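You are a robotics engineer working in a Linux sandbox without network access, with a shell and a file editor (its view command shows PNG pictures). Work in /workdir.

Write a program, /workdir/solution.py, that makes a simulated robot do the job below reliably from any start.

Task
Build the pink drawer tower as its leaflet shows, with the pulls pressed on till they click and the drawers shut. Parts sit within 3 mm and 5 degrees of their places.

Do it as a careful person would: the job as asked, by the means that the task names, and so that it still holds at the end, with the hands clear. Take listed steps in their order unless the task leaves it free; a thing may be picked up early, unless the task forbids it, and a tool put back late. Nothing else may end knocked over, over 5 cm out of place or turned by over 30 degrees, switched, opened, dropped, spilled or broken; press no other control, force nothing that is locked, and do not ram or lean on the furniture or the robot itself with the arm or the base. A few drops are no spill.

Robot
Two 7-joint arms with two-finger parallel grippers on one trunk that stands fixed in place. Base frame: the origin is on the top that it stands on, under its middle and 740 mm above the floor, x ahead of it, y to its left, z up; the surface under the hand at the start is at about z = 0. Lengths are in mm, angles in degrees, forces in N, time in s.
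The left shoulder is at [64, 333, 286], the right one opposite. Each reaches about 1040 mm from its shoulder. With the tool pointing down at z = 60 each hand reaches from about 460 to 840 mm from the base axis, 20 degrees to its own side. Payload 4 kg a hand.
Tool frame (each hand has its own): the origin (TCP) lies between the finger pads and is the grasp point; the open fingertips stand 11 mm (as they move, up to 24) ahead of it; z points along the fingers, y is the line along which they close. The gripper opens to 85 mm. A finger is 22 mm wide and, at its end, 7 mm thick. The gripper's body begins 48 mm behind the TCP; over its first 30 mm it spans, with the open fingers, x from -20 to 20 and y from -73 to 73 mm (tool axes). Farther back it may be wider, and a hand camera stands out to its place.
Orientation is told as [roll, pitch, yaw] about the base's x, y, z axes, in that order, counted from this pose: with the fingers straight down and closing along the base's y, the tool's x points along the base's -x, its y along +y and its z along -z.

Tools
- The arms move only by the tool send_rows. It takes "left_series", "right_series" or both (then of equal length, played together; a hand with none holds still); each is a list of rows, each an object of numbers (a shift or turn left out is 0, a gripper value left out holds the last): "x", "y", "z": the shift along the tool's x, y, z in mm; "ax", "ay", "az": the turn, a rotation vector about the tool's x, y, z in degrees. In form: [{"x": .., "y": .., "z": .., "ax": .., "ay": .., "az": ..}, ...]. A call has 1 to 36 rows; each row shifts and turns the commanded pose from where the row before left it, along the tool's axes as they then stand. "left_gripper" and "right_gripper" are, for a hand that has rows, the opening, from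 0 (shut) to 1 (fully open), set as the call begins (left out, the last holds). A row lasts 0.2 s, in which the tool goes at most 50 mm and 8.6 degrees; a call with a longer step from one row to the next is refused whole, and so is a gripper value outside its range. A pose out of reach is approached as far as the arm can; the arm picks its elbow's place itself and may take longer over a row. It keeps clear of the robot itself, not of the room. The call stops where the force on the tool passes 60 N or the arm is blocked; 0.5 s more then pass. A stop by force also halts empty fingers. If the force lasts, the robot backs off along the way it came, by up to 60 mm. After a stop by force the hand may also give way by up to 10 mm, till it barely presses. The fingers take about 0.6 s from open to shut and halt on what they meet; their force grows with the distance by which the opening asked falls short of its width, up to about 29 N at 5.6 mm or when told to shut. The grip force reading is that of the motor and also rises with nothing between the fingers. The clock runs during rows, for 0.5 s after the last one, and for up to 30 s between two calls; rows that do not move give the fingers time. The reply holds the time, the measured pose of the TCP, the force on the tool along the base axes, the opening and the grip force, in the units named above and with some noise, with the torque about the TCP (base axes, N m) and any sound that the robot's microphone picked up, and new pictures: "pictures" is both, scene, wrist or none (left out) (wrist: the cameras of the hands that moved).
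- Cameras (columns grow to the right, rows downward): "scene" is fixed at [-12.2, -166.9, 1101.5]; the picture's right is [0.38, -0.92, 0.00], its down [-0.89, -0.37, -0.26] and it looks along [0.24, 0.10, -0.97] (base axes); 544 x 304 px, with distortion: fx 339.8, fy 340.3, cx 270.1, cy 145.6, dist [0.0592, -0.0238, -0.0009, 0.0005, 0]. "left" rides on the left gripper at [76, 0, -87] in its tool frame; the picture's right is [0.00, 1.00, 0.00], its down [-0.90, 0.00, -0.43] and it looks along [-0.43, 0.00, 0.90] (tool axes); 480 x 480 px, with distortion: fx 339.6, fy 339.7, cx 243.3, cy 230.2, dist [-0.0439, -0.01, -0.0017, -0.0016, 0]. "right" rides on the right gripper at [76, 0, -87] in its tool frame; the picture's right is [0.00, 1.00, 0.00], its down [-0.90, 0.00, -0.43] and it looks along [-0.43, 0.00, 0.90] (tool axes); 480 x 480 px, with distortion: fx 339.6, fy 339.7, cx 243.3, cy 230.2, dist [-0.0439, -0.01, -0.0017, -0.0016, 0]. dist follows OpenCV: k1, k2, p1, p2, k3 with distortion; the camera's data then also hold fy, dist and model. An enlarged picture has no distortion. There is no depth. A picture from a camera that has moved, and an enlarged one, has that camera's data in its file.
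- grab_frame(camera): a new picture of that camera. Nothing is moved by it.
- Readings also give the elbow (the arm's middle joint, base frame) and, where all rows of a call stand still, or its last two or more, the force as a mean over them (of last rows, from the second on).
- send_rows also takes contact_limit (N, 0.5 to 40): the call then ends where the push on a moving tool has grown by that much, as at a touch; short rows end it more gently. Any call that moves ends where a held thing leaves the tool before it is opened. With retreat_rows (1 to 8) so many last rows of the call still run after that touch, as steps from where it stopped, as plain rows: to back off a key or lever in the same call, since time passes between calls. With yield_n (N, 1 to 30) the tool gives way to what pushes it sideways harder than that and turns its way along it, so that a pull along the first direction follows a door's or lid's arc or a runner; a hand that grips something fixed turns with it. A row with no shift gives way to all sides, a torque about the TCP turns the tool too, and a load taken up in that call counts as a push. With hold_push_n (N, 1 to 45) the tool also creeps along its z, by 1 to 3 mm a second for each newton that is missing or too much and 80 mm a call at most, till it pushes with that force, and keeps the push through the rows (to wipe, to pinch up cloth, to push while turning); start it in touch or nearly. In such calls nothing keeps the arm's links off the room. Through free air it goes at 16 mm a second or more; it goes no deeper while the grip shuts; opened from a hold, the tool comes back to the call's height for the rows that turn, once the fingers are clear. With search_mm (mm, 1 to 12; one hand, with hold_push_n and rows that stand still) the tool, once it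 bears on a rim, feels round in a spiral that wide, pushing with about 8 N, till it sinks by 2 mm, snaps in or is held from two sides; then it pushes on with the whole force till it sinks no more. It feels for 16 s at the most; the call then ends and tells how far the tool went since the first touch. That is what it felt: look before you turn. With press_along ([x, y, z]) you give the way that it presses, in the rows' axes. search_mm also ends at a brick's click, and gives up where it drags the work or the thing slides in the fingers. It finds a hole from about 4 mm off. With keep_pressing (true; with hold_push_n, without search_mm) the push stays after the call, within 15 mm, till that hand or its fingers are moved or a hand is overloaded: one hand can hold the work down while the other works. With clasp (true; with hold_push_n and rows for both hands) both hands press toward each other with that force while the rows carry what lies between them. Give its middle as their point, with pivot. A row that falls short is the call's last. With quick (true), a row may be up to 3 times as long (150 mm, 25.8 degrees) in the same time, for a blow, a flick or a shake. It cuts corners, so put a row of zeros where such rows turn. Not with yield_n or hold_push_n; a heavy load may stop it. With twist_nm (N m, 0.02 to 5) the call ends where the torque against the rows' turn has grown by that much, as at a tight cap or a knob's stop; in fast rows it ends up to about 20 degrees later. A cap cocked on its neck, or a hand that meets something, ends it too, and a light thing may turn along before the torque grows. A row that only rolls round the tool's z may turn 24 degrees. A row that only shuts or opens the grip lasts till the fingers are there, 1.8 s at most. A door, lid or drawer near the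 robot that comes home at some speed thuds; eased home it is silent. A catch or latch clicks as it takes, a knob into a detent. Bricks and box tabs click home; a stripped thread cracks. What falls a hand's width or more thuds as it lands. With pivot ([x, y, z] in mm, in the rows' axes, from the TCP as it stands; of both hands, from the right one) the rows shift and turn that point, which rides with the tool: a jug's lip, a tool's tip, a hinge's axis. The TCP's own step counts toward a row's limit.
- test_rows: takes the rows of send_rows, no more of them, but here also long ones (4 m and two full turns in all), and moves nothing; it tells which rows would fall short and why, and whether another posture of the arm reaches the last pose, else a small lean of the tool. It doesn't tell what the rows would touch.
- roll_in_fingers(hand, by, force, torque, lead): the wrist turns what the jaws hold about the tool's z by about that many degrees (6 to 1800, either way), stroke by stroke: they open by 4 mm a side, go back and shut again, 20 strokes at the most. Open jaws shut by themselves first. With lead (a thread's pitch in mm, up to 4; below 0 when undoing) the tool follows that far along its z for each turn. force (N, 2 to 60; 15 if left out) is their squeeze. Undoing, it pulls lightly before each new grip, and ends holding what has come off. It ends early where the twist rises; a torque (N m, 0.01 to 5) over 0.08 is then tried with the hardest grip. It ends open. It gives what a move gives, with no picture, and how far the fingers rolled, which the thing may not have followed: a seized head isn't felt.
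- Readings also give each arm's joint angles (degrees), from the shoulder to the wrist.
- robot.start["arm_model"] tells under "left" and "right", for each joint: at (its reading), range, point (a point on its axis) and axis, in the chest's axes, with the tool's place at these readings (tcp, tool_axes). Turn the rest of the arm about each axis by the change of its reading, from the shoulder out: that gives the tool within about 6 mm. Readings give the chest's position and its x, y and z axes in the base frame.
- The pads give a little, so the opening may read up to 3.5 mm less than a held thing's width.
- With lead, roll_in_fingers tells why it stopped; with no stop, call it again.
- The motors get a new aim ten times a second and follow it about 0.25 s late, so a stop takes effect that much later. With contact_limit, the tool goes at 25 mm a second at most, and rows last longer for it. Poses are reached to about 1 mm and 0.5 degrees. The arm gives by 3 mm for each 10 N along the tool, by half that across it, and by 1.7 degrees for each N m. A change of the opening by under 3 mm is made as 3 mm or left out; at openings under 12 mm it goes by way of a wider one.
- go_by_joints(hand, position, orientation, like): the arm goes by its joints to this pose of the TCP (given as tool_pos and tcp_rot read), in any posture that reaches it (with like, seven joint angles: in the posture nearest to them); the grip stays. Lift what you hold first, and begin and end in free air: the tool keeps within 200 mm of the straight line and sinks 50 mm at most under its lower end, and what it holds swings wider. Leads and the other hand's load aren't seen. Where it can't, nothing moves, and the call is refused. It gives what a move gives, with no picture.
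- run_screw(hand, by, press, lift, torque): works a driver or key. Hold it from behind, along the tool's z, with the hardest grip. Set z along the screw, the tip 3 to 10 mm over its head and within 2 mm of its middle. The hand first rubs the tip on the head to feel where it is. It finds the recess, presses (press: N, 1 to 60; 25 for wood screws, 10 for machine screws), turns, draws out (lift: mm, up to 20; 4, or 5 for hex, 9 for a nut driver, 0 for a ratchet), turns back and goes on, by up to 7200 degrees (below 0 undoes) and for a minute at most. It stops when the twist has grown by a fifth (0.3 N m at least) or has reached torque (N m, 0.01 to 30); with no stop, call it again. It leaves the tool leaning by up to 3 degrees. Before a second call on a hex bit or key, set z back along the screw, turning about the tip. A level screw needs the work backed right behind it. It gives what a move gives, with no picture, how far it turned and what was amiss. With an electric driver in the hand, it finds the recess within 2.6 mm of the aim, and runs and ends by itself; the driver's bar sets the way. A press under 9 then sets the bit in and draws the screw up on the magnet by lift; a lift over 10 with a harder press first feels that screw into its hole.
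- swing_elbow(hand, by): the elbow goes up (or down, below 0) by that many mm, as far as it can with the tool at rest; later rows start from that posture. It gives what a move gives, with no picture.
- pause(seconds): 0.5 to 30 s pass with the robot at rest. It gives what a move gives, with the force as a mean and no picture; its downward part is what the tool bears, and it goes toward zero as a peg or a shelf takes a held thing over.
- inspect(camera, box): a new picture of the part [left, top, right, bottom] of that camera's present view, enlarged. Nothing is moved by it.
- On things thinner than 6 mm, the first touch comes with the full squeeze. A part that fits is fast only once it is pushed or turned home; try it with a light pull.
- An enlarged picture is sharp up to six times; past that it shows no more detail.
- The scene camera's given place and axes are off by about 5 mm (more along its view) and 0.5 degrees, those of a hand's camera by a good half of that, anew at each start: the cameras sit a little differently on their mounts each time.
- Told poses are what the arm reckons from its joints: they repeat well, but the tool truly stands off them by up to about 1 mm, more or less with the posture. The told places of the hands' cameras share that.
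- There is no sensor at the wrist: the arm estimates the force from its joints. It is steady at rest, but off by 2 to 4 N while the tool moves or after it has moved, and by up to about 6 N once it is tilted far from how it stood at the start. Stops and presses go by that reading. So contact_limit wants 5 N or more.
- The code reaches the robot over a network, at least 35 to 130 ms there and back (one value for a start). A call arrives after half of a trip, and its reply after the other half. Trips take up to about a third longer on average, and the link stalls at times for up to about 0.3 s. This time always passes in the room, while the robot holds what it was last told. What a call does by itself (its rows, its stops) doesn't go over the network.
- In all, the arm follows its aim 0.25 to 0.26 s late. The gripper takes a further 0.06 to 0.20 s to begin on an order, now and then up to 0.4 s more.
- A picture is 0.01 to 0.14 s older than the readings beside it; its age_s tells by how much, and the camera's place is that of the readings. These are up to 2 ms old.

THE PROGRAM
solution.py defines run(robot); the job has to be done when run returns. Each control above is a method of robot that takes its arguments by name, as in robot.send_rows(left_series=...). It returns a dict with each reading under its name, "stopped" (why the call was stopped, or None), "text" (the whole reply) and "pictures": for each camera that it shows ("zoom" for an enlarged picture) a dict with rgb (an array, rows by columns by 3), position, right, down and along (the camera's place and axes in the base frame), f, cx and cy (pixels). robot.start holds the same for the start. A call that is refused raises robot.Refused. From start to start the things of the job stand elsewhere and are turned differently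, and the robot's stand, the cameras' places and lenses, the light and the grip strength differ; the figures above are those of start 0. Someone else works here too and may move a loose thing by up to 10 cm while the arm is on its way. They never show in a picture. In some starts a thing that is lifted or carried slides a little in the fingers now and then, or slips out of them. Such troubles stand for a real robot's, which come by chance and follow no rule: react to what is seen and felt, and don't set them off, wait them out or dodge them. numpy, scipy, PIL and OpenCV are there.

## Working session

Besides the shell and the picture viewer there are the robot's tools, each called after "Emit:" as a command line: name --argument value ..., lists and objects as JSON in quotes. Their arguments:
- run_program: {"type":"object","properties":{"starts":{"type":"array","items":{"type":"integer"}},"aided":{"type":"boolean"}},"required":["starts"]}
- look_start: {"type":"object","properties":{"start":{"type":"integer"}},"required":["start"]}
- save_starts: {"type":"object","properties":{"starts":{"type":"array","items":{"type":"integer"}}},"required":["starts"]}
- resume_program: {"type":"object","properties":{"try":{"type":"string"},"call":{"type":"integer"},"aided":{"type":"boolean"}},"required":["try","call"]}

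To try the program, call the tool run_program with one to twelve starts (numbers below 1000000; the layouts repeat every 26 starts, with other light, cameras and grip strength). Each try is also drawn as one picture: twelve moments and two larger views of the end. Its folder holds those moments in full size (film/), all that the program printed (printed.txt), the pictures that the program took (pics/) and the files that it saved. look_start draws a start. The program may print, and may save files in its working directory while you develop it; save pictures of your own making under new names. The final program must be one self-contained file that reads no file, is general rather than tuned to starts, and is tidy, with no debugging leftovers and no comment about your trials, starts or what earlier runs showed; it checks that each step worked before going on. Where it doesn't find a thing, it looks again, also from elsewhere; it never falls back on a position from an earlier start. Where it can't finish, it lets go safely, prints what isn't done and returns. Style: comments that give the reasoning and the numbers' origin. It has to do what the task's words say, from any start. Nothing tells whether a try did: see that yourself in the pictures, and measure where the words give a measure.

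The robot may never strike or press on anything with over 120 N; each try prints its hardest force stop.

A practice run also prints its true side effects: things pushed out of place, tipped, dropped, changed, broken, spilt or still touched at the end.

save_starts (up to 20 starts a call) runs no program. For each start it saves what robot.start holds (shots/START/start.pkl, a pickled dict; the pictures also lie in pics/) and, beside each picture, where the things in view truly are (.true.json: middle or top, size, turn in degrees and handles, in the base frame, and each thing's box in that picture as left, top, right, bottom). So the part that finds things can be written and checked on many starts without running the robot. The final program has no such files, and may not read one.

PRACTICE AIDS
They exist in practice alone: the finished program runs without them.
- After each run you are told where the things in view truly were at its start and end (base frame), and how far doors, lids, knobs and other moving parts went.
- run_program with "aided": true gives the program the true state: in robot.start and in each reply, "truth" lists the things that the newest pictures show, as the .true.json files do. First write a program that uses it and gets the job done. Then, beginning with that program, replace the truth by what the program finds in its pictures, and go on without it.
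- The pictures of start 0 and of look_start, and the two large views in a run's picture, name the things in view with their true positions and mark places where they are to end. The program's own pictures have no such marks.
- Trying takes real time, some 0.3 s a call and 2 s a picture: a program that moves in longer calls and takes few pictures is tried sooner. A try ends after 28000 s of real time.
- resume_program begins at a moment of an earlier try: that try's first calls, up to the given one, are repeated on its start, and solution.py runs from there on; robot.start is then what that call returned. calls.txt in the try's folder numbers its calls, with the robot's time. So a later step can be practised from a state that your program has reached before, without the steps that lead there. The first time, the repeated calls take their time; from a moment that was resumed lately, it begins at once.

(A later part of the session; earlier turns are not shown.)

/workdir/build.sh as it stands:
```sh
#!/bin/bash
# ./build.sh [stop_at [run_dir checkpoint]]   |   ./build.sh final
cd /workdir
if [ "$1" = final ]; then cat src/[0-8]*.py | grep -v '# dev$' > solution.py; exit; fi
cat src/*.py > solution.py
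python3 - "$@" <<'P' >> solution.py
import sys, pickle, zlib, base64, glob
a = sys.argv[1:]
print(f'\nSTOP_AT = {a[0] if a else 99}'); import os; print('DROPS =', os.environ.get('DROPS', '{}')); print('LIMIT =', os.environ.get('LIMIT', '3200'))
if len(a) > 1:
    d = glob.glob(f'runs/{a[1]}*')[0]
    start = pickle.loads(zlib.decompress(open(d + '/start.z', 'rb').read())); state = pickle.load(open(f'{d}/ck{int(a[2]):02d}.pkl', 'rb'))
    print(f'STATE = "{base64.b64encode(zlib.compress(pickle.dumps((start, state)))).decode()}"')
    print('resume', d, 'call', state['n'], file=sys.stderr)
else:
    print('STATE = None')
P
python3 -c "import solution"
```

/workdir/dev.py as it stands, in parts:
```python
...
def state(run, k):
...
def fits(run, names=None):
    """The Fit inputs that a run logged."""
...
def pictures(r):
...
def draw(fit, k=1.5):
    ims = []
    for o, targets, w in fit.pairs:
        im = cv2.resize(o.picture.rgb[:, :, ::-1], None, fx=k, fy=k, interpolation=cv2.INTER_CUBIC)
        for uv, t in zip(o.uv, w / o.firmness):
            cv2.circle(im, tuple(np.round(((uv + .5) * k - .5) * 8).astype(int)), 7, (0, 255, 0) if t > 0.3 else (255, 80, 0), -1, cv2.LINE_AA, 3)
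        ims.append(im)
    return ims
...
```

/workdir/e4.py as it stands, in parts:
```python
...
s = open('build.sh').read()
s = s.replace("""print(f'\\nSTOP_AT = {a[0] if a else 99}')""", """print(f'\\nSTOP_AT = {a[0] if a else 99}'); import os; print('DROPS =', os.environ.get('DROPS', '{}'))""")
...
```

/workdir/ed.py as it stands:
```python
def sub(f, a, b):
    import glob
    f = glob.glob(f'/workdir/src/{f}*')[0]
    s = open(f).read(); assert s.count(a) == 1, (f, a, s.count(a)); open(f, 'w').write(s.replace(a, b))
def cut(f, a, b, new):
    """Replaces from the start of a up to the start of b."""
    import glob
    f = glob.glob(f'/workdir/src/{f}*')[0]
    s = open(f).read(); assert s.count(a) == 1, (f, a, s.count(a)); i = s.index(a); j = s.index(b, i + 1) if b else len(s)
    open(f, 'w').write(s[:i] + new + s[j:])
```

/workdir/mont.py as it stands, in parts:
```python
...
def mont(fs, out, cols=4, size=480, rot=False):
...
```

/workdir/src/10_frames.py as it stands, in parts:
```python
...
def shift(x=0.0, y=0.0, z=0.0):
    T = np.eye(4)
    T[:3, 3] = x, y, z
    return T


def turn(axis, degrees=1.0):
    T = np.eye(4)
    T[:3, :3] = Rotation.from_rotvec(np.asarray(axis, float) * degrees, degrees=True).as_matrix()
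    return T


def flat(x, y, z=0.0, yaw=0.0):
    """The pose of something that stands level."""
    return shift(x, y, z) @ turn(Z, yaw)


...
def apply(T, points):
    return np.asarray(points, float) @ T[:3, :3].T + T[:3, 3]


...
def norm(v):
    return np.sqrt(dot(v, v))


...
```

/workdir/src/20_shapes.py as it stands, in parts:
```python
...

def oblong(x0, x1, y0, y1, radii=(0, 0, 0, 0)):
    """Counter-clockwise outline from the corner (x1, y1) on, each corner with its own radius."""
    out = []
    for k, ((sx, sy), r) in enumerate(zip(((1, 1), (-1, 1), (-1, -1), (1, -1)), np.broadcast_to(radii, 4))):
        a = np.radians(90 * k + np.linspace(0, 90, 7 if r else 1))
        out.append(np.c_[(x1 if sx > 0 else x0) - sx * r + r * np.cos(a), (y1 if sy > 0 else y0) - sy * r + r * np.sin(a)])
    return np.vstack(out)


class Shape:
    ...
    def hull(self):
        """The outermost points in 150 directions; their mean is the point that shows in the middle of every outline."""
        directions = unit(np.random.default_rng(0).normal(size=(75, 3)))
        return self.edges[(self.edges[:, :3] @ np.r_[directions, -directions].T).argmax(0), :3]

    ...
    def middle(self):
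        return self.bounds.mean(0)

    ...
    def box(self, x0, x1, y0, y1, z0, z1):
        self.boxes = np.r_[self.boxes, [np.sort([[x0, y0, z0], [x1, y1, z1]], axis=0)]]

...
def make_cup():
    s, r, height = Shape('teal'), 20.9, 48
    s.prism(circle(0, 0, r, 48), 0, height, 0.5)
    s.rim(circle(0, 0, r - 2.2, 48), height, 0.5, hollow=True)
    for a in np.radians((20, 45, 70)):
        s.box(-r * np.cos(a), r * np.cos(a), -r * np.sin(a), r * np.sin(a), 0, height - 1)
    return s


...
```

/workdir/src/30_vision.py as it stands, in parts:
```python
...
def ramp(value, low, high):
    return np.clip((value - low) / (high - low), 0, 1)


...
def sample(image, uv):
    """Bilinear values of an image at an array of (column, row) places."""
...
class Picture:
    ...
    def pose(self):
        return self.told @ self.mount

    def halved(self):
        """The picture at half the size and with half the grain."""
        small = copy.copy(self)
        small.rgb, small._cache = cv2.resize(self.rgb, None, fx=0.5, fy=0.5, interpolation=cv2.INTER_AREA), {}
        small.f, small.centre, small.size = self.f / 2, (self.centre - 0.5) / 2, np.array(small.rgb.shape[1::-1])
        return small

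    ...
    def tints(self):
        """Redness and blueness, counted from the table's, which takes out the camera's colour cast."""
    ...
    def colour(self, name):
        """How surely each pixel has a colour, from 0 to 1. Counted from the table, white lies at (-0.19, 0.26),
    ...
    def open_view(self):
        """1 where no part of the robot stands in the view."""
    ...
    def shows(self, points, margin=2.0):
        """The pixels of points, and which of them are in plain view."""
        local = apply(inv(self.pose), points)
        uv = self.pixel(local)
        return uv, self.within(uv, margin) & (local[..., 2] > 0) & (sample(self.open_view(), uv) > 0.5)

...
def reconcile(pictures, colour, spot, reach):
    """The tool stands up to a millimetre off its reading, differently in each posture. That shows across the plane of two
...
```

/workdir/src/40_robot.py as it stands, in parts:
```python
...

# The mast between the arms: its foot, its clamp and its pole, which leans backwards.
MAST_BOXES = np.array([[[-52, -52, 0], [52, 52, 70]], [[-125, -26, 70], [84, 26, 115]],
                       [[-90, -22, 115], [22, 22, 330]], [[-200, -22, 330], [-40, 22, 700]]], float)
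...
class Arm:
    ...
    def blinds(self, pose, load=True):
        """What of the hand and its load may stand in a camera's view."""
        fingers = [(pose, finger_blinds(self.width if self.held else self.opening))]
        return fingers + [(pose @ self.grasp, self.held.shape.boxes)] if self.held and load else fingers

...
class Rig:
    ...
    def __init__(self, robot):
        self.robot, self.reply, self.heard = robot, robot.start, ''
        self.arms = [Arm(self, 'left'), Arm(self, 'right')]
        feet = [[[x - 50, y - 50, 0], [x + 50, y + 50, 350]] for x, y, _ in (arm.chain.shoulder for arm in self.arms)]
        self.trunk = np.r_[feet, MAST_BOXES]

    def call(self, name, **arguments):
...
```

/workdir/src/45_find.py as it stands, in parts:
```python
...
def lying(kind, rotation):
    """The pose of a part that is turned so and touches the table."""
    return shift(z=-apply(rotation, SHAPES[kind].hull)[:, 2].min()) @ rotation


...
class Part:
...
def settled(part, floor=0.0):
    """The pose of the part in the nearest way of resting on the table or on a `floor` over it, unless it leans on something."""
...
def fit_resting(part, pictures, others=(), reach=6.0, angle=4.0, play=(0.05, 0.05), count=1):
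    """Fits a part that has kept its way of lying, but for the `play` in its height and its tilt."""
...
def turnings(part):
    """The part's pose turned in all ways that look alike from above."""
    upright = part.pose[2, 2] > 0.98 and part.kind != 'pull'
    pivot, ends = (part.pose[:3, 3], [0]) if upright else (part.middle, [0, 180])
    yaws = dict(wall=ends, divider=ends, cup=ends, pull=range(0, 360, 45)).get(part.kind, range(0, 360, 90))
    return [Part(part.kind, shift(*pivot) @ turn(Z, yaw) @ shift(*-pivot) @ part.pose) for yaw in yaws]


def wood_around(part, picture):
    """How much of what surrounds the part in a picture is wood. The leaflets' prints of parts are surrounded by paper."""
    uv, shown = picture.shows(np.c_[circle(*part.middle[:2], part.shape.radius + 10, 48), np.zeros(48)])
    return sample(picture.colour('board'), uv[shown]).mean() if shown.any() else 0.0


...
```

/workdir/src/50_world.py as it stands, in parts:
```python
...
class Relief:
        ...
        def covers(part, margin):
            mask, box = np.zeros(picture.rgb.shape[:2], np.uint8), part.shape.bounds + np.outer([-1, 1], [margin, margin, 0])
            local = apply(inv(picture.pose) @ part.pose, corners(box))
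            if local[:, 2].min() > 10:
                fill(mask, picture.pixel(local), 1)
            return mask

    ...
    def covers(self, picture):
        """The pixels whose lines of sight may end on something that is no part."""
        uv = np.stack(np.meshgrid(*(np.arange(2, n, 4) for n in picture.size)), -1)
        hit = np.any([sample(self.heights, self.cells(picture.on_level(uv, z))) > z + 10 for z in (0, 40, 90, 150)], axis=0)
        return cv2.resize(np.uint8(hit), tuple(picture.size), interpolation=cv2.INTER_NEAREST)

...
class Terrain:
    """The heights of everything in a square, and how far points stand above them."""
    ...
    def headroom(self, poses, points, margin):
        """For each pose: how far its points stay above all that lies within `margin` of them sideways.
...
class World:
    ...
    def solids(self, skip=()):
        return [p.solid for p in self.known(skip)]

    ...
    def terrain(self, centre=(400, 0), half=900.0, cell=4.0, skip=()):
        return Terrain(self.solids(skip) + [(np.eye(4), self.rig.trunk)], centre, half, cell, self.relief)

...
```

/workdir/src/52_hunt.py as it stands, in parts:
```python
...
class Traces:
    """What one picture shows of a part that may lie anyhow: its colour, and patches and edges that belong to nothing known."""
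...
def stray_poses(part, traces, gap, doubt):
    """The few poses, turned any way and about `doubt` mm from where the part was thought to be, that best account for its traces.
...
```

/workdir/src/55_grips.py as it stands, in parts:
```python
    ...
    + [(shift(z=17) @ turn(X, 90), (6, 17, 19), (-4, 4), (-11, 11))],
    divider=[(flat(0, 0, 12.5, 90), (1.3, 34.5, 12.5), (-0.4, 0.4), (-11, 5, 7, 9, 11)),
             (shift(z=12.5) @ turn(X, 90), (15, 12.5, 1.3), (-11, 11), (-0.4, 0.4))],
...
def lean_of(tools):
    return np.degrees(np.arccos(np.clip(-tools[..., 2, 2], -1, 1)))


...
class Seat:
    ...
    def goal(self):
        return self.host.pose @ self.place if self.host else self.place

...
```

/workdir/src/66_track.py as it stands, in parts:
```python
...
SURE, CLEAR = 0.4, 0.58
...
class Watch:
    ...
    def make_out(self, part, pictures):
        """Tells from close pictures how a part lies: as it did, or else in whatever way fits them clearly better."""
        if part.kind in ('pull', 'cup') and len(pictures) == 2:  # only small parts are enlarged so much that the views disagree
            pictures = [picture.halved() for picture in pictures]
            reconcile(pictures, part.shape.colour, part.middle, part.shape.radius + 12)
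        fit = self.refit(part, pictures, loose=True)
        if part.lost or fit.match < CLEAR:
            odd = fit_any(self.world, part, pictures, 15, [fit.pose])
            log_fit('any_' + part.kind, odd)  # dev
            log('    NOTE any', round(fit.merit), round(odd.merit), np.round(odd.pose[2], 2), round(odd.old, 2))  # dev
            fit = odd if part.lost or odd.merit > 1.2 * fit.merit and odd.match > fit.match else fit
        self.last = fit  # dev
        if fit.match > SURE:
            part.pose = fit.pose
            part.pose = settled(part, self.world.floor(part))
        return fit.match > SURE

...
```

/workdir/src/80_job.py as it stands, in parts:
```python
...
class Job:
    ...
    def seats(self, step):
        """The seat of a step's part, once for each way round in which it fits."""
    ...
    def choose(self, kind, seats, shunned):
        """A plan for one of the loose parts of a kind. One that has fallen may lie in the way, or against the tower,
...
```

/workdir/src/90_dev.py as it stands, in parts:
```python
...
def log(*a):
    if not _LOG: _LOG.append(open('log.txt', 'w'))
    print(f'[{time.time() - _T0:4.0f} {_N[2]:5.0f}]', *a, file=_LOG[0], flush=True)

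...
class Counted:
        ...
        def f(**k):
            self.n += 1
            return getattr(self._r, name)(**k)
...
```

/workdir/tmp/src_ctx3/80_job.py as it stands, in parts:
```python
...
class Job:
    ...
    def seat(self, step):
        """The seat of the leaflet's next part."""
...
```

View /workdir/tmp/m.png

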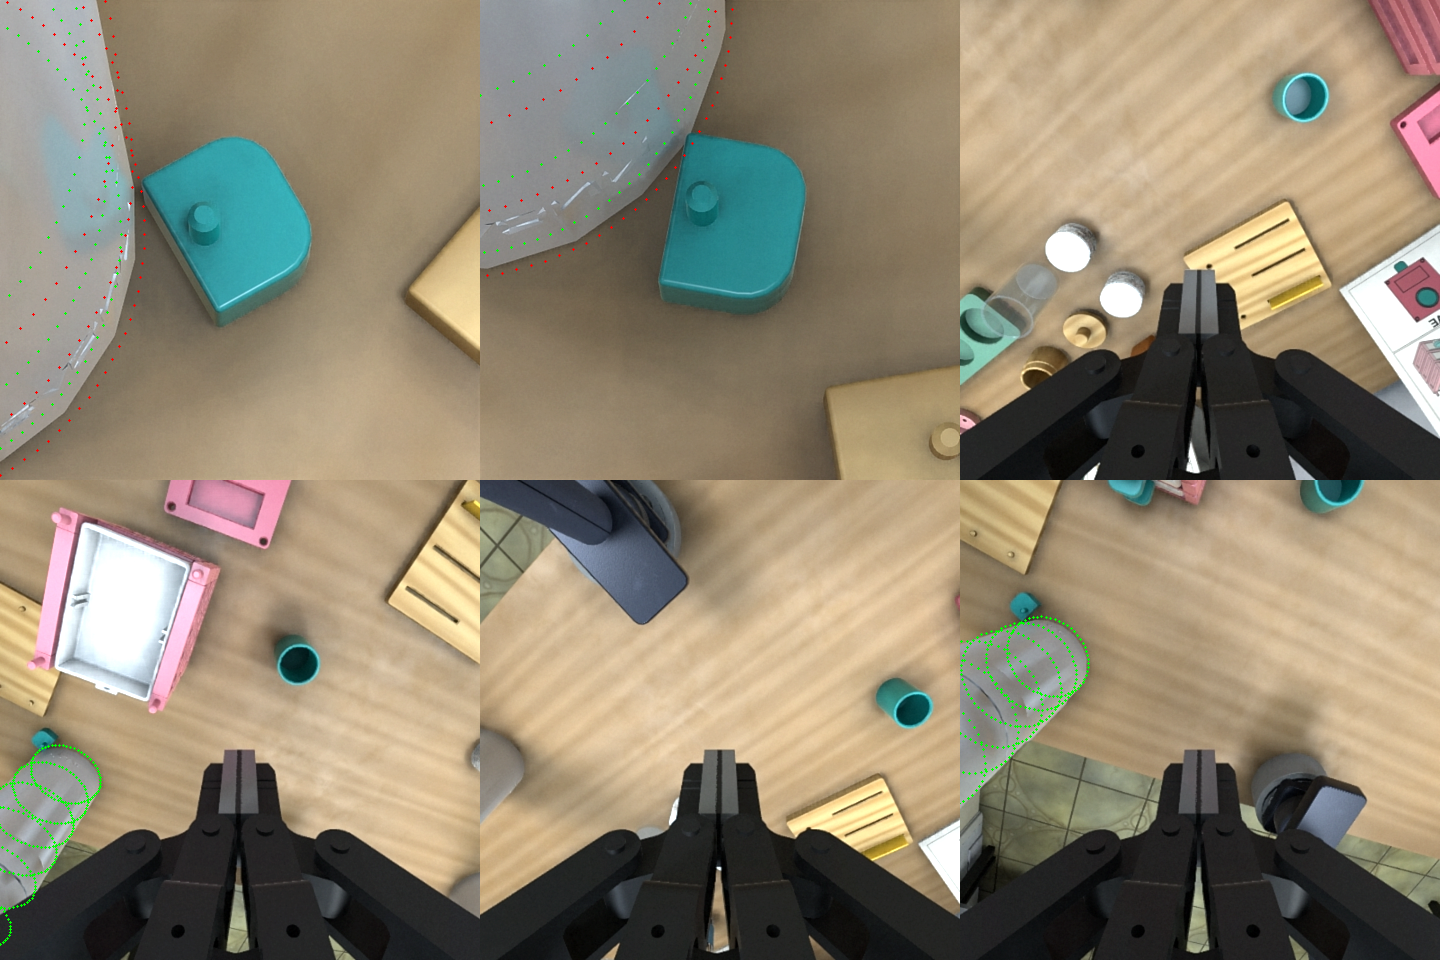

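```bash
cd /workdir && cat ed.py && PYTHONPATH=/workdir python3 - <<'E'
from ed import *
sub('20', '''def oblong(x0,''', '''def column(r, height, count):
    """Boxes that fill an upright cylinder."""
    angles = (np.arange(count) + 0.5) * np.pi / 2 / count
    return np.array([[[-x, -y, 0], [x, y, height]] for x, y in r * np.c_[np.cos(angles), np.sin(angles)]])


def oblong(x0,''')
sub('20', '''    for a in np.radians((20, 45, 70)):
        s.box(-r * np.cos(a), r * np.cos(a), -r * np.sin(a), r * np.sin(a), 0, height - 1)
''', '''    s.boxes = column(r, height - 1, 3)
''')
sub('40', '''        feet = [[[x - 50, y - 50, 0], [x + 50, y + 50, 350]] for x, y, _ in (arm.chain.shoulder for arm in self.arms)]
        self.trunk = np.r_[feet, MAST_BOXES]
''', '''        self.trunk = np.vstack([FOOT_BOXES + arm.chain.shoulder * [1, 1, 0] for arm in self.arms] + [MAST_BOXES])
''')
sub('40', '''# The mast between the arms:''', '''FOOT_BOXES = column(47, 350, 8)  # an arm's round foot, up to the top of its shoulder

# The mast between the arms:''')
sub('45', '''    yaws = dict(wall=ends, divider=ends, cup=ends, pull=range(0, 360, 45)).get(part.kind, range(0, 360, 90))
    return [Part(part.kind, shift(*pivot) @ turn(Z, yaw) @ shift(*-pivot) @ part.pose) for yaw in yaws]
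''', '''    yaws = dict(wall=ends, divider=[0], cup=ends, pull=range(0, 360, 45)).get(part.kind, range(0, 360, 90))
    return [Part(part.kind, shift(*pivot) @ turn(Z, yaw) @ shift(*-pivot) @ part.pose) for yaw in yaws]


def right_way_up(pose, pictures):
    """The pose of a fallen divider, turned over if need be. Only its lower corners tell, which are cut off by 1.2 mm."""
    u, v = np.meshgrid(*[np.arange(-5, 3, 0.15)] * 2)
    cut_on_top = 0.0
    for picture, end, side in itertools.product(pictures, (-1, 1), (-1, 1)):
        points = apply(pose, np.stack([end * (34.5 + u), 0 * u, 12.5 + side * (12.5 + v)], -1))
        uv, shown = picture.shows(points)
        on = shown & (sample(picture.colour('yellow'), uv) > 0.5)
        if on[:10, :10].all():
            cut_on_top += side * min(u[on].max() + v[on].max() - (u + v)[on].max(), 1.5)
    log('    NOTE cut', round(cut_on_top, 2))  # dev
    return pose @ shift(z=25) @ turn(X, 180) if cut_on_top > 0 else pose
''')
sub('66', '''        if fit.match > SURE:
            part.pose = fit.pose
            part.pose = settled(''', '''        if fit.match > SURE:
            part.pose = right_way_up(fit.pose, pictures) if part.kind == 'divider' and fit.pose[2, 2] < 0.9 else fit.pose
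            part.pose = settled(''')
sub('55', '''(1.3, 34.5, 12.5), (-0.4, 0.4), (-11, 5, 7, 9, 11)),''', '''(1.3, 34.5, 8.5), (-0.4, 0.4), (-11, 5, 7, 11)),''')
E
./build.sh; python3 - <<'E'
from dev import *
S.log = lambda *a: print(*a)
for r in fits('033_start172', 'see_divider'):
    if abs(r.pose[2, 2]) < 0.5 and len(r.pics) == 2:
        print(r.n, r.pose[:3, 2]); S.right_way_up(r.pose, pictures(r))
E
```

```text
def sub(f, a, b):
    import glob
    f = glob.glob(f'/workdir/src/{f}*')[0]
    s = open(f).read(); assert s.count(a) == 1, (f, a, s.count(a)); open(f, 'w').write(s.replace(a, b))
def cut(f, a, b, new):
    """Replaces from the start of a up to the start of b."""
    import glob
    f = glob.glob(f'/workdir/src/{f}*')[0]
    s = open(f).read(); assert s.count(a) == 1, (f, a, s.count(a)); i = s.index(a); j = s.index(b, i + 1) if b else len(s)
    open(f, 'w').write(s[:i] + new + s[j:])
127 [ 0.8   0.59 -0.1 ]
    NOTE cut -0.9
132 [ 0.91 -0.41 -0.05]
    NOTE cut 0.3
141 [-0.87  0.48  0.07]
    NOTE cut 0.45
152 [ 0.14  0.98 -0.1 ]
    NOTE cut -2.4
156 [ 0.15  0.98 -0.11]
    NOTE cut -0.15
158 [-0.15 -0.99 -0.01]
    NOTE cut 2.55
```

```bash
cd /workdir && cat > t46.py <<'E'
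from dev import *
import itertools
u, v = np.meshgrid(*[np.arange(-5, 3, 0.15)] * 2)
ims = []
for r in fits('033_start172', ('any_divider', 'see_divider')):
    if abs(r.pose[2, 2]) < 0.5 and r.n in (127, 129, 132, 133, 134, 135, 142, 143, 145, 152, 154, 158):
        out = []; row = []
        for picture in pictures(r):
            o = []
            for side, end in itertools.product((-1, 1), (-1, 1)):
                points = S.apply(r.pose, np.stack([end * (34.5 + u), 0 * u, 12.5 + side * (12.5 + v)], -1))
                uv, shown = picture.shows(points)
                y = S.sample(picture.colour('yellow'), uv)
                b = S.sample(picture.tints()[1], uv); b = b / np.median(b[:10, :10])
                for m in (y, b):
                    on = shown & (m > 0.5)
                    o.append(u[on].max() + v[on].max() - (u + v)[on].max() if on.any() else np.nan)
                row.append(np.vstack([y, b]))
            out.append(np.array(o).reshape(4, 2).T)
        print(r.n, r.name, r.pose[:3, 2], [round(float(p.f[0] / S.norm(p.pose[:3, 3] - r.pose[:3, 3])), 1) for p in pictures(r)], np.hstack(out)[0], np.hstack(out)[1])
        row += [0 * row[0]] * (8 - len(row))
        ims.append(np.hstack(row))
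im = np.uint8(np.clip(np.hstack([np.vstack(ims[:6]), np.vstack(ims[6:12])]), 0, 1) * 255)
cv2.imwrite('tmp/m.png', cv2.resize(im, None, fx=1.5, fy=1.5))
E
python3 t46.py
```

```text
127 see_divider [ 0.8   0.59 -0.1 ] [4.5, 4.1] [1.5  0.   0.6  1.05 2.1  5.25 0.9  1.05] [1.5  0.   0.6  1.05 1.65 5.4  0.75 0.75]
129 see_divider [-0.81 -0.59 -0.  ] [3.5] [1.05 0.75 2.1  1.8 ] [0.75 0.6  1.8  1.65]
132 see_divider [ 0.91 -0.41 -0.05] [4.1, 4.5] [1.2  0.9  1.65 1.65 1.2  0.9  1.5  0.9 ] [1.05 0.75 1.35 1.5  1.05 0.9  1.5  2.25]
133 see_divider [-0.91  0.41  0.  ] [4.2] [2.55 2.7  0.9  1.05] [2.1  2.4  0.75 0.9 ]
134 see_divider [ 0.92 -0.4  -0.  ] [4.0] [0.9  1.05 1.95 1.8 ] [0.6  0.75 1.8  1.8 ]
135 see_divider [ 0.92 -0.4  -0.  ] [4.0] [0.9  1.05 2.1  1.65] [0.6  0.75 1.8  1.5 ]
142 any_divider [ 0.87 -0.49 -0.06] [3.8, 4.8] [1.05 0.9  1.95 2.4  1.8  1.05 1.65 1.35] [0.75 0.75 1.65 1.95 1.35 0.9  1.5  1.35]
143 see_divider [-0.87  0.5   0.  ] [4.2] [2.7  2.85 0.9  0.75] [2.25 2.25 0.75 0.6 ]
145 see_divider [ 0.87 -0.5  -0.  ] [3.9] [0.9  1.05 1.95 1.8 ] [0.75 0.6  1.65 1.8 ]
152 see_divider [ 0.14  0.98 -0.1 ] [4.1, 4.2] [1.8  1.5  0.9  0.75 1.65 1.65 0.75 1.2 ] [1.65 1.5  0.75 0.75 1.65 1.8  0.6  0.9 ]
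154 see_divider [ 0.15  0.98 -0.1 ] [3.8] [1.65 1.95 0.75 0.9 ] [1.5  1.65 0.6  0.45]
158 see_divider [-0.15 -0.99 -0.01] [4.2, 4.3] [0.9  0.75 1.65 1.5  0.75 1.05 1.8  1.8 ] [0.9  0.6  1.65 1.5  0.6  0.9  1.8  1.65]
```

View /workdir/tmp/m.png

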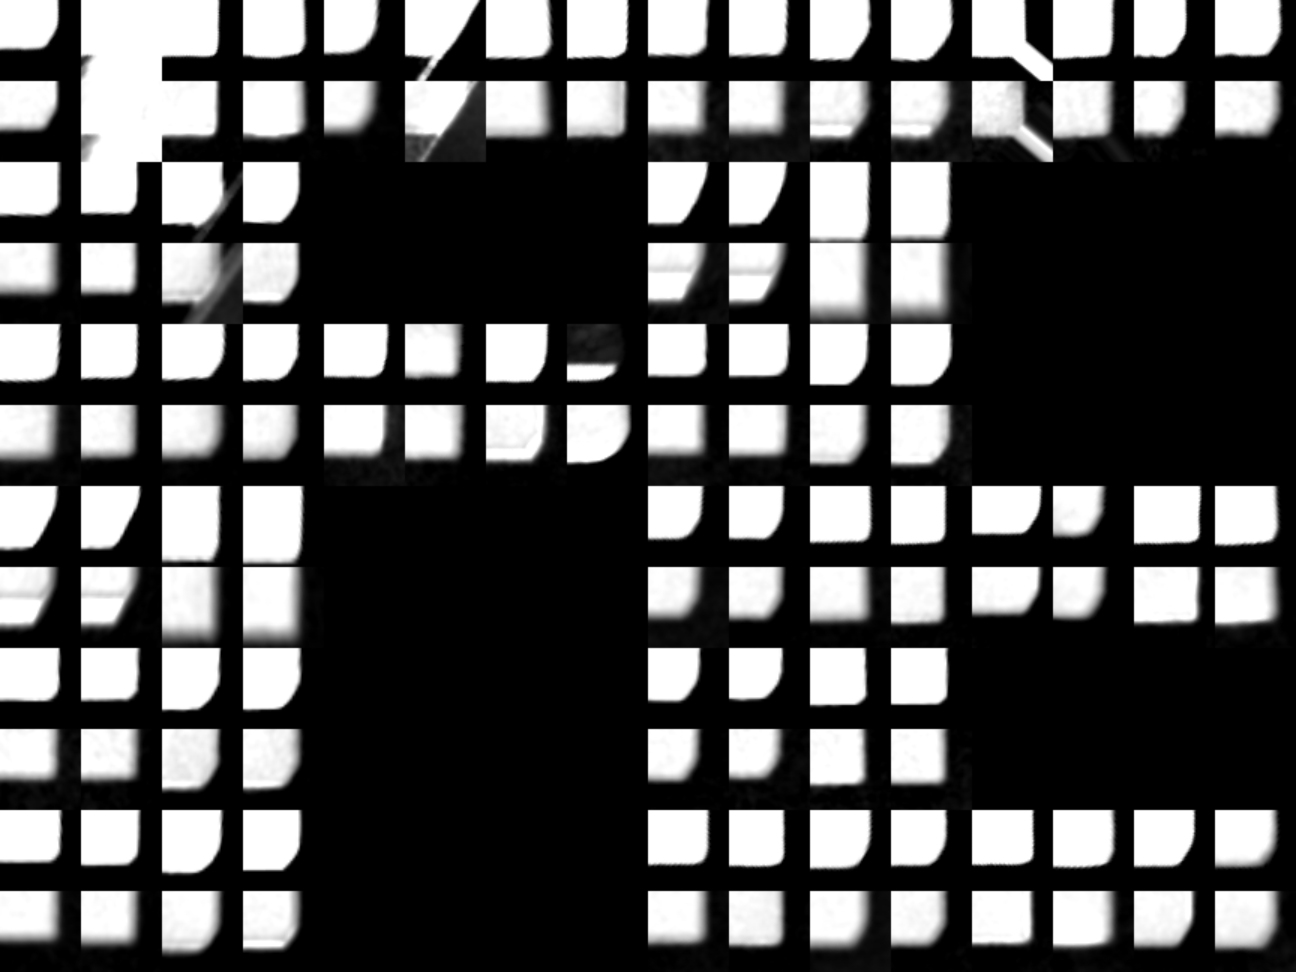

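```bash
cd /workdir && PYTHONPATH=/workdir python3 - <<'E'
from ed import *
cut('45', 'def right_way_up', 'def wood_around', '''def right_way_up(pose, pictures):
    """The pose of a fallen divider, turned over if need be. Only its lower corners tell, which are cut off:
    in a picture they fall 1.7 mm short of a true corner, while the upper ones lose 0.7 mm to the blur."""
    u, v = np.meshgrid(*[np.arange(-5, 3, 0.15)] * 2)
    cut_on_top = 0.0
    for picture, end, side in itertools.product(pictures, (-1, 1), (-1, 1)):
        uv, shown = picture.shows(apply(pose, np.stack([end * (34.5 + u), 0 * u, 12.5 + side * (12.5 + v)], -1)))
        blue = sample(picture.tints()[1], uv)
        on = blue < min(0.5 * np.median(blue[:10, :10]), -0.1)
        if shown.all() and on[:10, :10].all() and not on[-1, -1]:
            cut_on_top += side * np.clip(u[on].max() + v[on].max() - (u + v)[on].max() - 1.2, -0.5, 0.5)
    log('    NOTE cut', round(cut_on_top, 2))  # dev
    return pose @ shift(z=25) @ turn(X, 180) if cut_on_top > 0 else pose


''')
E
./build.sh; python3 - <<'E'
from dev import *
S.log = lambda *a: print(*a)
for r in fits('033_start172', ('see_divider', 'any_divider')):
    if abs(r.pose[2, 2]) < 0.5 and r.n in (127, 129, 132, 133, 134, 135, 142, 143, 145, 152, 154, 158):
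        print(r.n, r.pose[:3, 2], end=''); S.right_way_up(r.pose, pictures(r))
E
cat > t47.py <<'E'
import sys, time
from dev import *
S.log = lambda *a: None
run = '033_start174'
job = state(run, 16); w = job.world
part = [p for p in w.loose if p.kind == 'pull'][0]
r = fits(run, 'any_pull')[1]
pics = pictures(r)
for p in pics: p.blinds[-1] = (np.eye(4), job.rig.trunk); p.arm = job.rig.arms[1]
part.pose = r.prior; part.lost = True
S.log_fit = lambda *a: None
print(job.watch.make_out(part, pics), job.watch.last.match, part.middle, part.pose[2])
part.lost = False
t = time.time()
plan = job.choose('pull', job.seats(15), [])
tool = part.pose @ plan.grip
print(plan.arm.name, plan.width, round(plan.cost, 2), S.lean_of(tool), tool[:3], plan.seat.goal[:3], time.time() - t, flush=True)
E
python3 t47.py
```

```text
127 [ 0.8   0.59 -0.1 ]    NOTE cut -2.8
129 [-0.81 -0.59 -0.  ]    NOTE cut 1.9
132 [ 0.91 -0.41 -0.05]    NOTE cut 2.3
133 [-0.91  0.41  0.  ]    NOTE cut -1.75
134 [ 0.92 -0.4  -0.  ]    NOTE cut 1.95
135 [ 0.92 -0.4  -0.  ]    NOTE cut 1.75
142 [ 0.87 -0.49 -0.06]    NOTE cut 2.3
143 [-0.87  0.5   0.  ]    NOTE cut -1.95
145 [ 0.87 -0.5  -0.  ]    NOTE cut 1.9
152 [ 0.14  0.98 -0.1 ]    NOTE cut -3.4
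154 [ 0.15  0.98 -0.1 ]    NOTE cut -1.75
158 [-0.15 -0.99 -0.01]    NOTE cut 3.3
False 0.3410451674336723 [111.47 363.13   6.17] [ 0.59 -0.13  0.8   4.78]Traceback (most recent call last):
  File "/workdir/t47.py", line 15, in <module>
    plan = job.choose('pull', job.seats(15), [])
  File "/workdir/solution.py", line 2653, in choose
    part.lost = not self.watch.study(part)
                    ~~~~~~~~~~~~~~~~^^^^^^
  File "/workdir/solution.py", line 2168, in study
    arm = self.pilot.view(arms, part.middle, 150 + part.shape.radius, unlike=poses, slant=18)
  File "/workdir/solution.py", line 1958, in view
    self.go(arm, pose)
    ~~~~~~~^^^^^^^^^^^
  File "/workdir/solution.py", line 1921, in go
    self.make_way(arm, [arm.aim] + path + beyond)
    ~~~~~~~~~~~~~^^^^^^^^^^^^^^^^^^^^^^^^^^^^^^^^
  File "/workdir/solution.py", line 1873, in make_way
    self.follow(other, path)
    ~~~~~~~~~~~^^^^^^^^^^^^^
  File "/workdir/solution.py", line 1907, in follow
    stopped = arm.send(leg) or not arm.arrived and arm.send([arm.aim] * 4)
              ~~~~~~~~^^^^^
  File "/workdir/solution.py", line 979, in send
    stopped = self.rig.call('send_rows', **{f'{self.name}_series': rows}, **options)
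  File "/workdir/solution.py", line 1042, in call
    self.reply = getattr(self.robot, name)(**arguments)
                 ~~~~~~~^^^^^^^^^^^^^^^^^^
AttributeError: 'R' object has no attribute 'send_rows'
```

```bash
cd /workdir && cat > t47.py <<'E'
import sys, time, mont
from dev import *
S.log = lambda *a: print(*a)
run = '033_start174'
job = state(run, 16); w = job.world
part = [p for p in w.loose if p.kind == 'pull'][0]
r = fits(run, 'any_pull')[1]
pics = pictures(r)
for p in pics: p.blinds[-1] = (np.eye(4), job.rig.trunk); p.arm = job.rig.arms[1]
part.pose = r.prior; part.lost = True
S.log_fit = lambda *a: None
print(job.watch.make_out(part, pics), job.watch.last.match, part.middle, part.pose[2])
ims = draw(job.watch.last, 2)
for p in pics:
    t = S.Traces(w, part, p)
    ims.append(np.uint8(np.dstack([t.patches, p.open_view(), w.relief.covers(p)]) * 255))
h = w.terrain(part.middle, 200, 1.0).heights
ims.append(cv2.applyColorMap(np.interp(h, [0, 12, 50, 100, 300, 2000], [0, 50, 110, 160, 225, 255]).astype(np.uint8), cv2.COLORMAP_TURBO))
mont.mont(ims, 'tmp/m.png', 3, 420)
E
python3 t47.py
```

```text
    merits [34, -12, 11, 0, 15, -4, 1, -19] moved [-3.1  0.5 -1.4  6.   3.5 -6.1]
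    NOTE any 34 15 [-0.98  0.12  0.14 12.75] 0.0
False 0.3410451674336723 [111.47 363.13   6.17] [ 0.59 -0.13  0.8   4.78]
```

View /workdir/tmp/m.png

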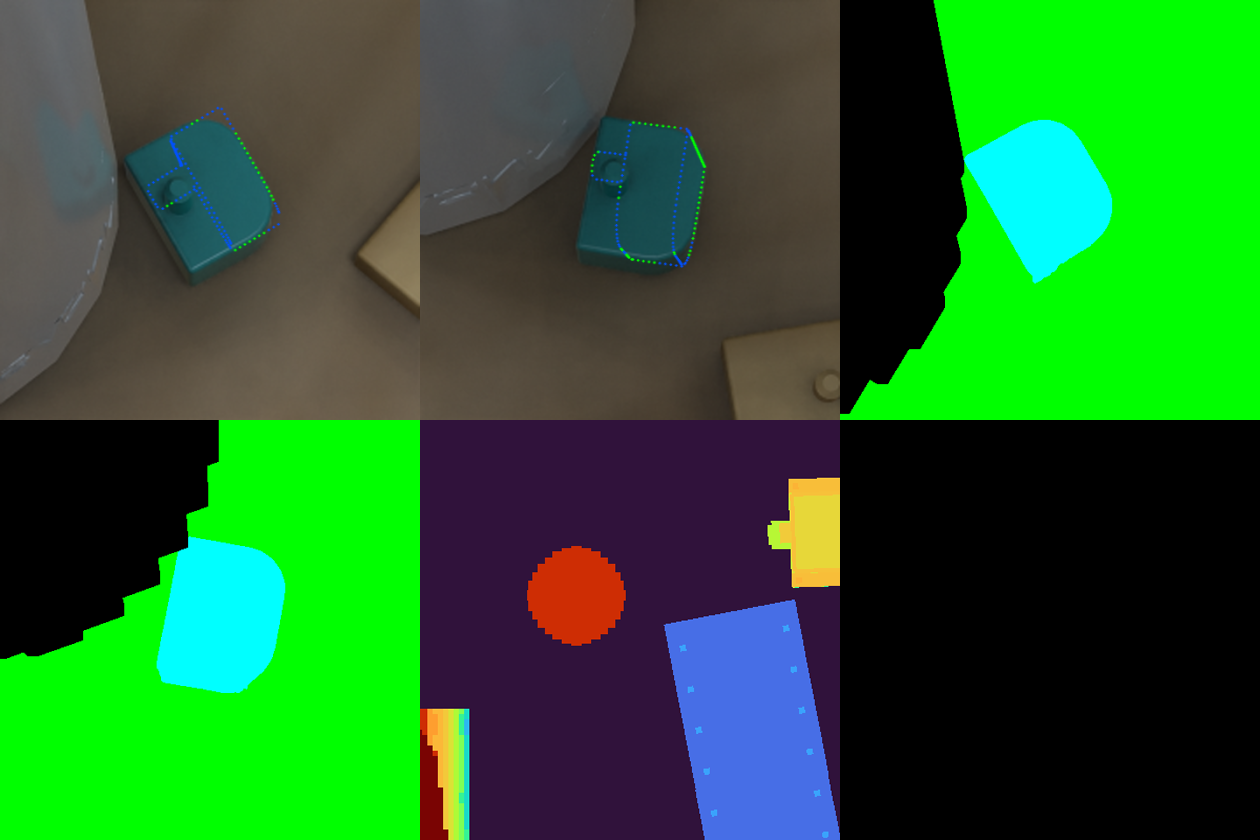

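```bash
cd /workdir && cat >> t47.py <<'E'
pics = [p.halved() for p in pics]
told = [p.told.copy() for p in pics]
S.reconcile(pics, 'teal', part.middle, part.shape.radius + 12)
print([p.told[:3, 3] - t[:3, 3] for p, t in zip(pics, told)])
rest = S.lying('pull', S.turn(S.X, 180))
cands = []
for yaw in range(0, 360, 30):
    q = S.Part('pull', S.flat(114, 361, 0, yaw) @ rest); q.pose = S.shift(*(np.array([114, 361]) - q.middle[:2])) @ q.pose
    f = S.fit_resting(q, pics, (), 8, 24, (4, 15), 2); cands.append(f)
f = max(cands, key=S.merit); print(f.match, f.merit, f.seen, f.pose)
traces = [S.Traces(w, part, p) for p in pics]
terrain = S.Terrain(w.solids([part]), part.middle, 100, 2.0)
def gap(poses):
    over, under = (terrain.headroom(poses, part.shape.hull[::2], margin) for margin in (2, -2))
    return S.ramp(over, 2, 20) + 2 * S.ramp(under, -3, -11)
for pose in S.stray_poses(part, traces, gap, 15): print(pose[2], S.apply(pose, part.shape.middle))
mont.mont(draw(f, 2), 'tmp/m.png', 3, 420)
E
python3 t47.py
```

```text
    merits [34, -12, 11, 0, 15, -4, 1, -19] moved [-3.1  0.5 -1.4  6.   3.5 -6.1]
    NOTE any 34 15 [-0.98  0.12  0.14 12.75] 0.0
False 0.3410451674336723 [111.47 363.13   6.17] [ 0.59 -0.13  0.8   4.78]
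[array([ 0.14, -0.12, -0.06]), array([-0.14,  0.12,  0.06])]
0.6185210041409037 78.88847316949077 214.62548674374437 [[  0.86  -0.51  -0.03 112.33]
 [ -0.51  -0.86   0.03 357.15]
 [ -0.04  -0.01  -1.     9.44]
 [  0.     0.     0.     1.  ]]
[ 0.97 -0.13  0.21 12.58] [116.5  355.31  13.39]
[-0.96  0.2   0.18 11.52] [115.32 358.4   10.75]
[-0.98  0.2   0.09 11.29] [115.11 359.54  10.43]
[ 0.99 -0.    0.15 10.03] [115.79 356.45  10.18]
[ 0.96 -0.14  0.24 10.24] [116.04 356.38  11.16]
[-0.99  0.11 -0.04 11.62] [113.53 358.54  11.06]
[ 0.97 -0.17  0.2  15.3 ] [116.69 355.    16.28]
[-0.96  0.22  0.17 16.58] [115.44 356.9   15.7 ]
[-0.98  0.18  0.05 15.3 ] [115.31 357.92  14.53]
[ 0.97 -0.21  0.07 11.32] [116.08 357.14  12.4 ]
[-0.98  0.13  0.12 17.18] [116.31 357.29  16.68]
[-0.97  0.24  0.07 11.58] [112.31 358.54  10.51]
```

View /workdir/tmp/m.png

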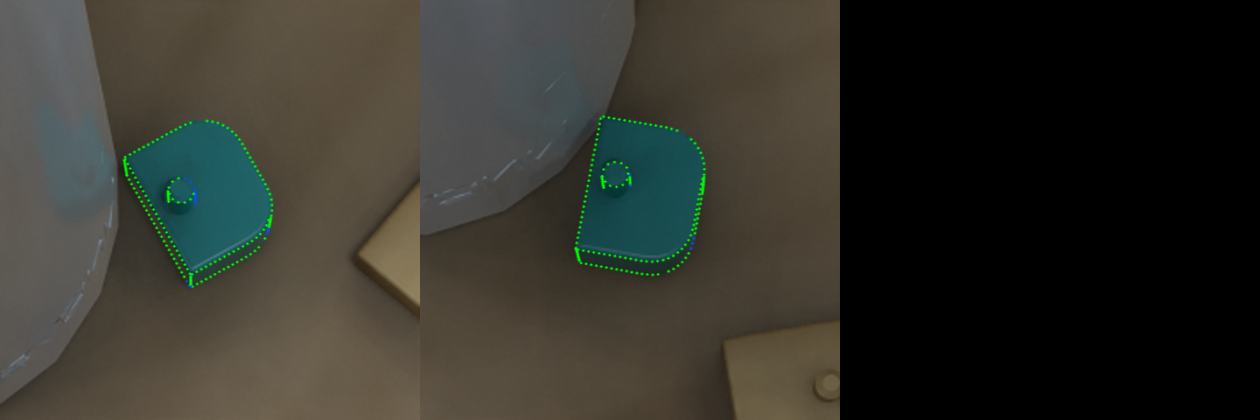

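```bash
cd /workdir && cat t30.py; grep -l "NOTE any" runs/02[4-9]*/log.txt runs/03*/log.txt | while read f; do echo -n "$(dirname $f | cut -d/ -f2): "; grep -o "fit f[0-9]* any_[a-z]* match [0-9.]*" $f | awk '{printf "%s %s %s; ", $2, $3, $5}' | sed 's/any_//g' | cut -c1-230; echo; done
```

```text
from dev import *
import sys, re, time
S.log = S.log_fit = lambda *a: None
def ck_of(run):
    out, ck = {}, 1
    for l in open(glob.glob(f'runs/{run}*')[0] + '/log.txt'):
        if '=== checkpoint' in l: ck = int(l.split('checkpoint')[1].split()[0])
        m = re.search(r'fit f(\d+)', l)
        if m: out[int(m[1])] = ck
    return out
ims = []
for spec in sys.argv[2:]:
    run, _, ns = spec.partition(':'); cks = ck_of(run)
    for r in fits(run, ('see_',)):
        if len(r.pics) != 2 or (ns and str(r.n) not in ns.split(',')) or (not ns and r.name != 'see_pull'): continue
        job = state(run, cks[r.n]); w = job.world; kind = r.kinds[0][0]
        part = min((p for p in w.loose if p.kind == kind), key=lambda p: S.norm(p.middle - r.prior[:3, 3])); part.pose = r.prior; part.lost = True
        ps = pictures(r); t = time.time()
        ok = job.watch.make_out(part, ps); f = job.watch.last
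        print(run[-3:], r.n, r.name, ok, round(f.match, 2), f.pose[2], round(time.time() - t), flush=True)
        for im in draw(f, 0.8):
            im = np.ascontiguousarray(cv2.resize(im, (384, 384))[62:322, 62:322]); cv2.putText(im, f'{run[-3:]} {r.n} {f.match:.2f}', (5, 20), 0, .6, (255, 255, 255), 1); ims.append(im)
while len(ims) % 8: ims.append(0 * ims[0])
cv2.imwrite(f'tmp/{sys.argv[1]}.png', np.vstack([np.hstack(ims[i:i + 8]) for i in range(0, len(ims), 8)]))
024_start74: f004 pull 0.54; 

024_start76: f003 pull 0.57; f006 pull 0.41; f071 pull 0.55; f118 pull 0.50; 

024_start79: f003 pull 0.50; f006 pull 0.66; f073 pull 0.58; f121 pull 0.68; f149 cup 0.50; 

024_start80: f005 pull 0.61; f069 pull 0.61; 

025_start74: f021 cup 0.06; f023 cup 0.49; 

026_start60: f003 pull 0.57; f005 pull 0.58; f009 wall 0.54; f024 drawer 0.44; f032 wall 0.21; f043 wall 0.18; f061 pull 0.40; f065 pull 0.51; f068 pull 0.49; f070 pull 0.53; 

026_start62: f004 pull 0.48; f006 pull 0.21; f021 wall 0.16; f023 wall 0.15; f029 wall 0.15; f045 drawer 0.54; f060 pull 0.40; f071 divider 0.65; 

026_start67: f003 pull 0.46; f005 pull 0.53; f007 pull 0.47; f024 drawer 0.48; f046 pull 0.44; f049 pull 0.51; f059 divider 0.42; 

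026_start70: f004 pull 0.46; f008 wall 0.07; f011 wall 0.13; f013 wall 0.11; f017 wall 0.35; f052 pull 0.38; 

027_start100: f004 pull 0.50; f014 wall 0.58; f023 drawer 0.71; f036 pull 0.44; f047 divider 0.53; 

027_start103: f002 base 0.57; f004 pull 0.32; f006 pull 0.36; f008 pull 0.40; f017 wall 0.52; f028 drawer 0.55; f039 pull 0.55; f042 pull 0.61; f057 pull 0.26; f059 pull 0.29; f061 pull 0.35; f063 pull 0.27; f065 pull 0.32; f067 pull 0.27; f069

027_start106: f003 pull 0.46; f005 pull 0.57; f007 pull 0.41; f016 wall 0.67; f027 drawer 0.49; f040 pull 0.43; f044 pull 0.51; f047 pull 0.45; f050 pull 0.54; f053 pull 0.49; f064 divider 0.58; 

027_start95: f003 pull 0.51; f005 pull 0.54; f007 pull 0.58; f016 wall 0.71; f030 drawer 0.69; f043 pull 0.40; f045 pull 0.36; f047 pull 0.48; f050 pull 0.51; f053 pull 0.55; f056 pull 0.50; f066 divider 0.72; 

028_start132: f128 shelf 0.63; f257 cup 0.49; 

028_start136: f056 wall 0.66; f103 shelf 0.53; 

028_start140: f005 pull 0.54; f069 divider 0.33; f071 divider 0.59; f147 shelf 0.49; f173 pull 0.46; 

028_start145: f002 divider 0.67; f004 divider 0.54; f149 cup 0.44; 

028_start147: f020 drawer 0.00; f022 drawer 0.69; 

028_start152: f056 wall 0.68; f114 pull 0.45; 

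029_start158: f005 pull 0.68; f049 shelf 0.61; f097 shelf 0.53; f124 pull 0.59; f128 pull 0.54; f186 top 0.50; 

029_start173: f076 pull 0.76; f124 pull 0.63; f129 pull 0.54; f136 pull 0.53; f139 pull 0.53; f154 pull 0.57; f163 pull 0.34; f165 pull 0.60; f191 pull 0.65; f226 cup 0.41; 

029_start176: f151 cup 0.43; 

029_start178: f002 base 0.56; f139 cup 0.33; f141 cup 0.51; f144 cup 0.34; f146 cup 0.52; 

029_start181: f002 base 0.54; 

030_start157: f002 cup 0.61; f201 top 0.39; f203 top 0.61; 

030_start166: f005 pull 0.49; f120 pull 0.58; 

030_start180: f005 pull 0.60; f068 drawer 0.55; f077 pull 0.63; f081 pull 0.52; f130 pull 0.56; f132 pull 0.56; f160 top 0.54; 

032_start161: f140 divider 0.73; 

032_start163: f070 pull 0.76; f111 drawer 0.68; f144 top 0.59; 

033_start168: f092 shelf 0.00; f094 shelf 0.57; 

033_start169: f046 shelf 0.00; f048 shelf 0.62; 

033_start170: f026 pull 0.36; f028 pull 0.00; f030 pull 0.36; f032 pull 0.45; f035 pull 0.41; f042 pull 0.41; f049 pull 0.37; f051 pull 0.70; f071 divider 0.70; f101 wall 0.49; f136 shelf 0.60; 

033_start172: f128 divider 0.58; f142 divider 0.65; f153 divider 0.55; f157 divider 0.40; f159 divider 0.54; 

033_start174: f111 pull 0.00; f113 pull 0.48; f120 pull 0.57; f122 pull 0.50; f124 pull 0.48; f126 pull 0.44; f128 pull 0.48; f130 pull 0.45; f132 pull 0.47; f134 pull 0.48; 

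033_start175: f070 pull 0.71; f076 pull 0.70; f080 pull 0.69; f083 pull 0.76; 
```

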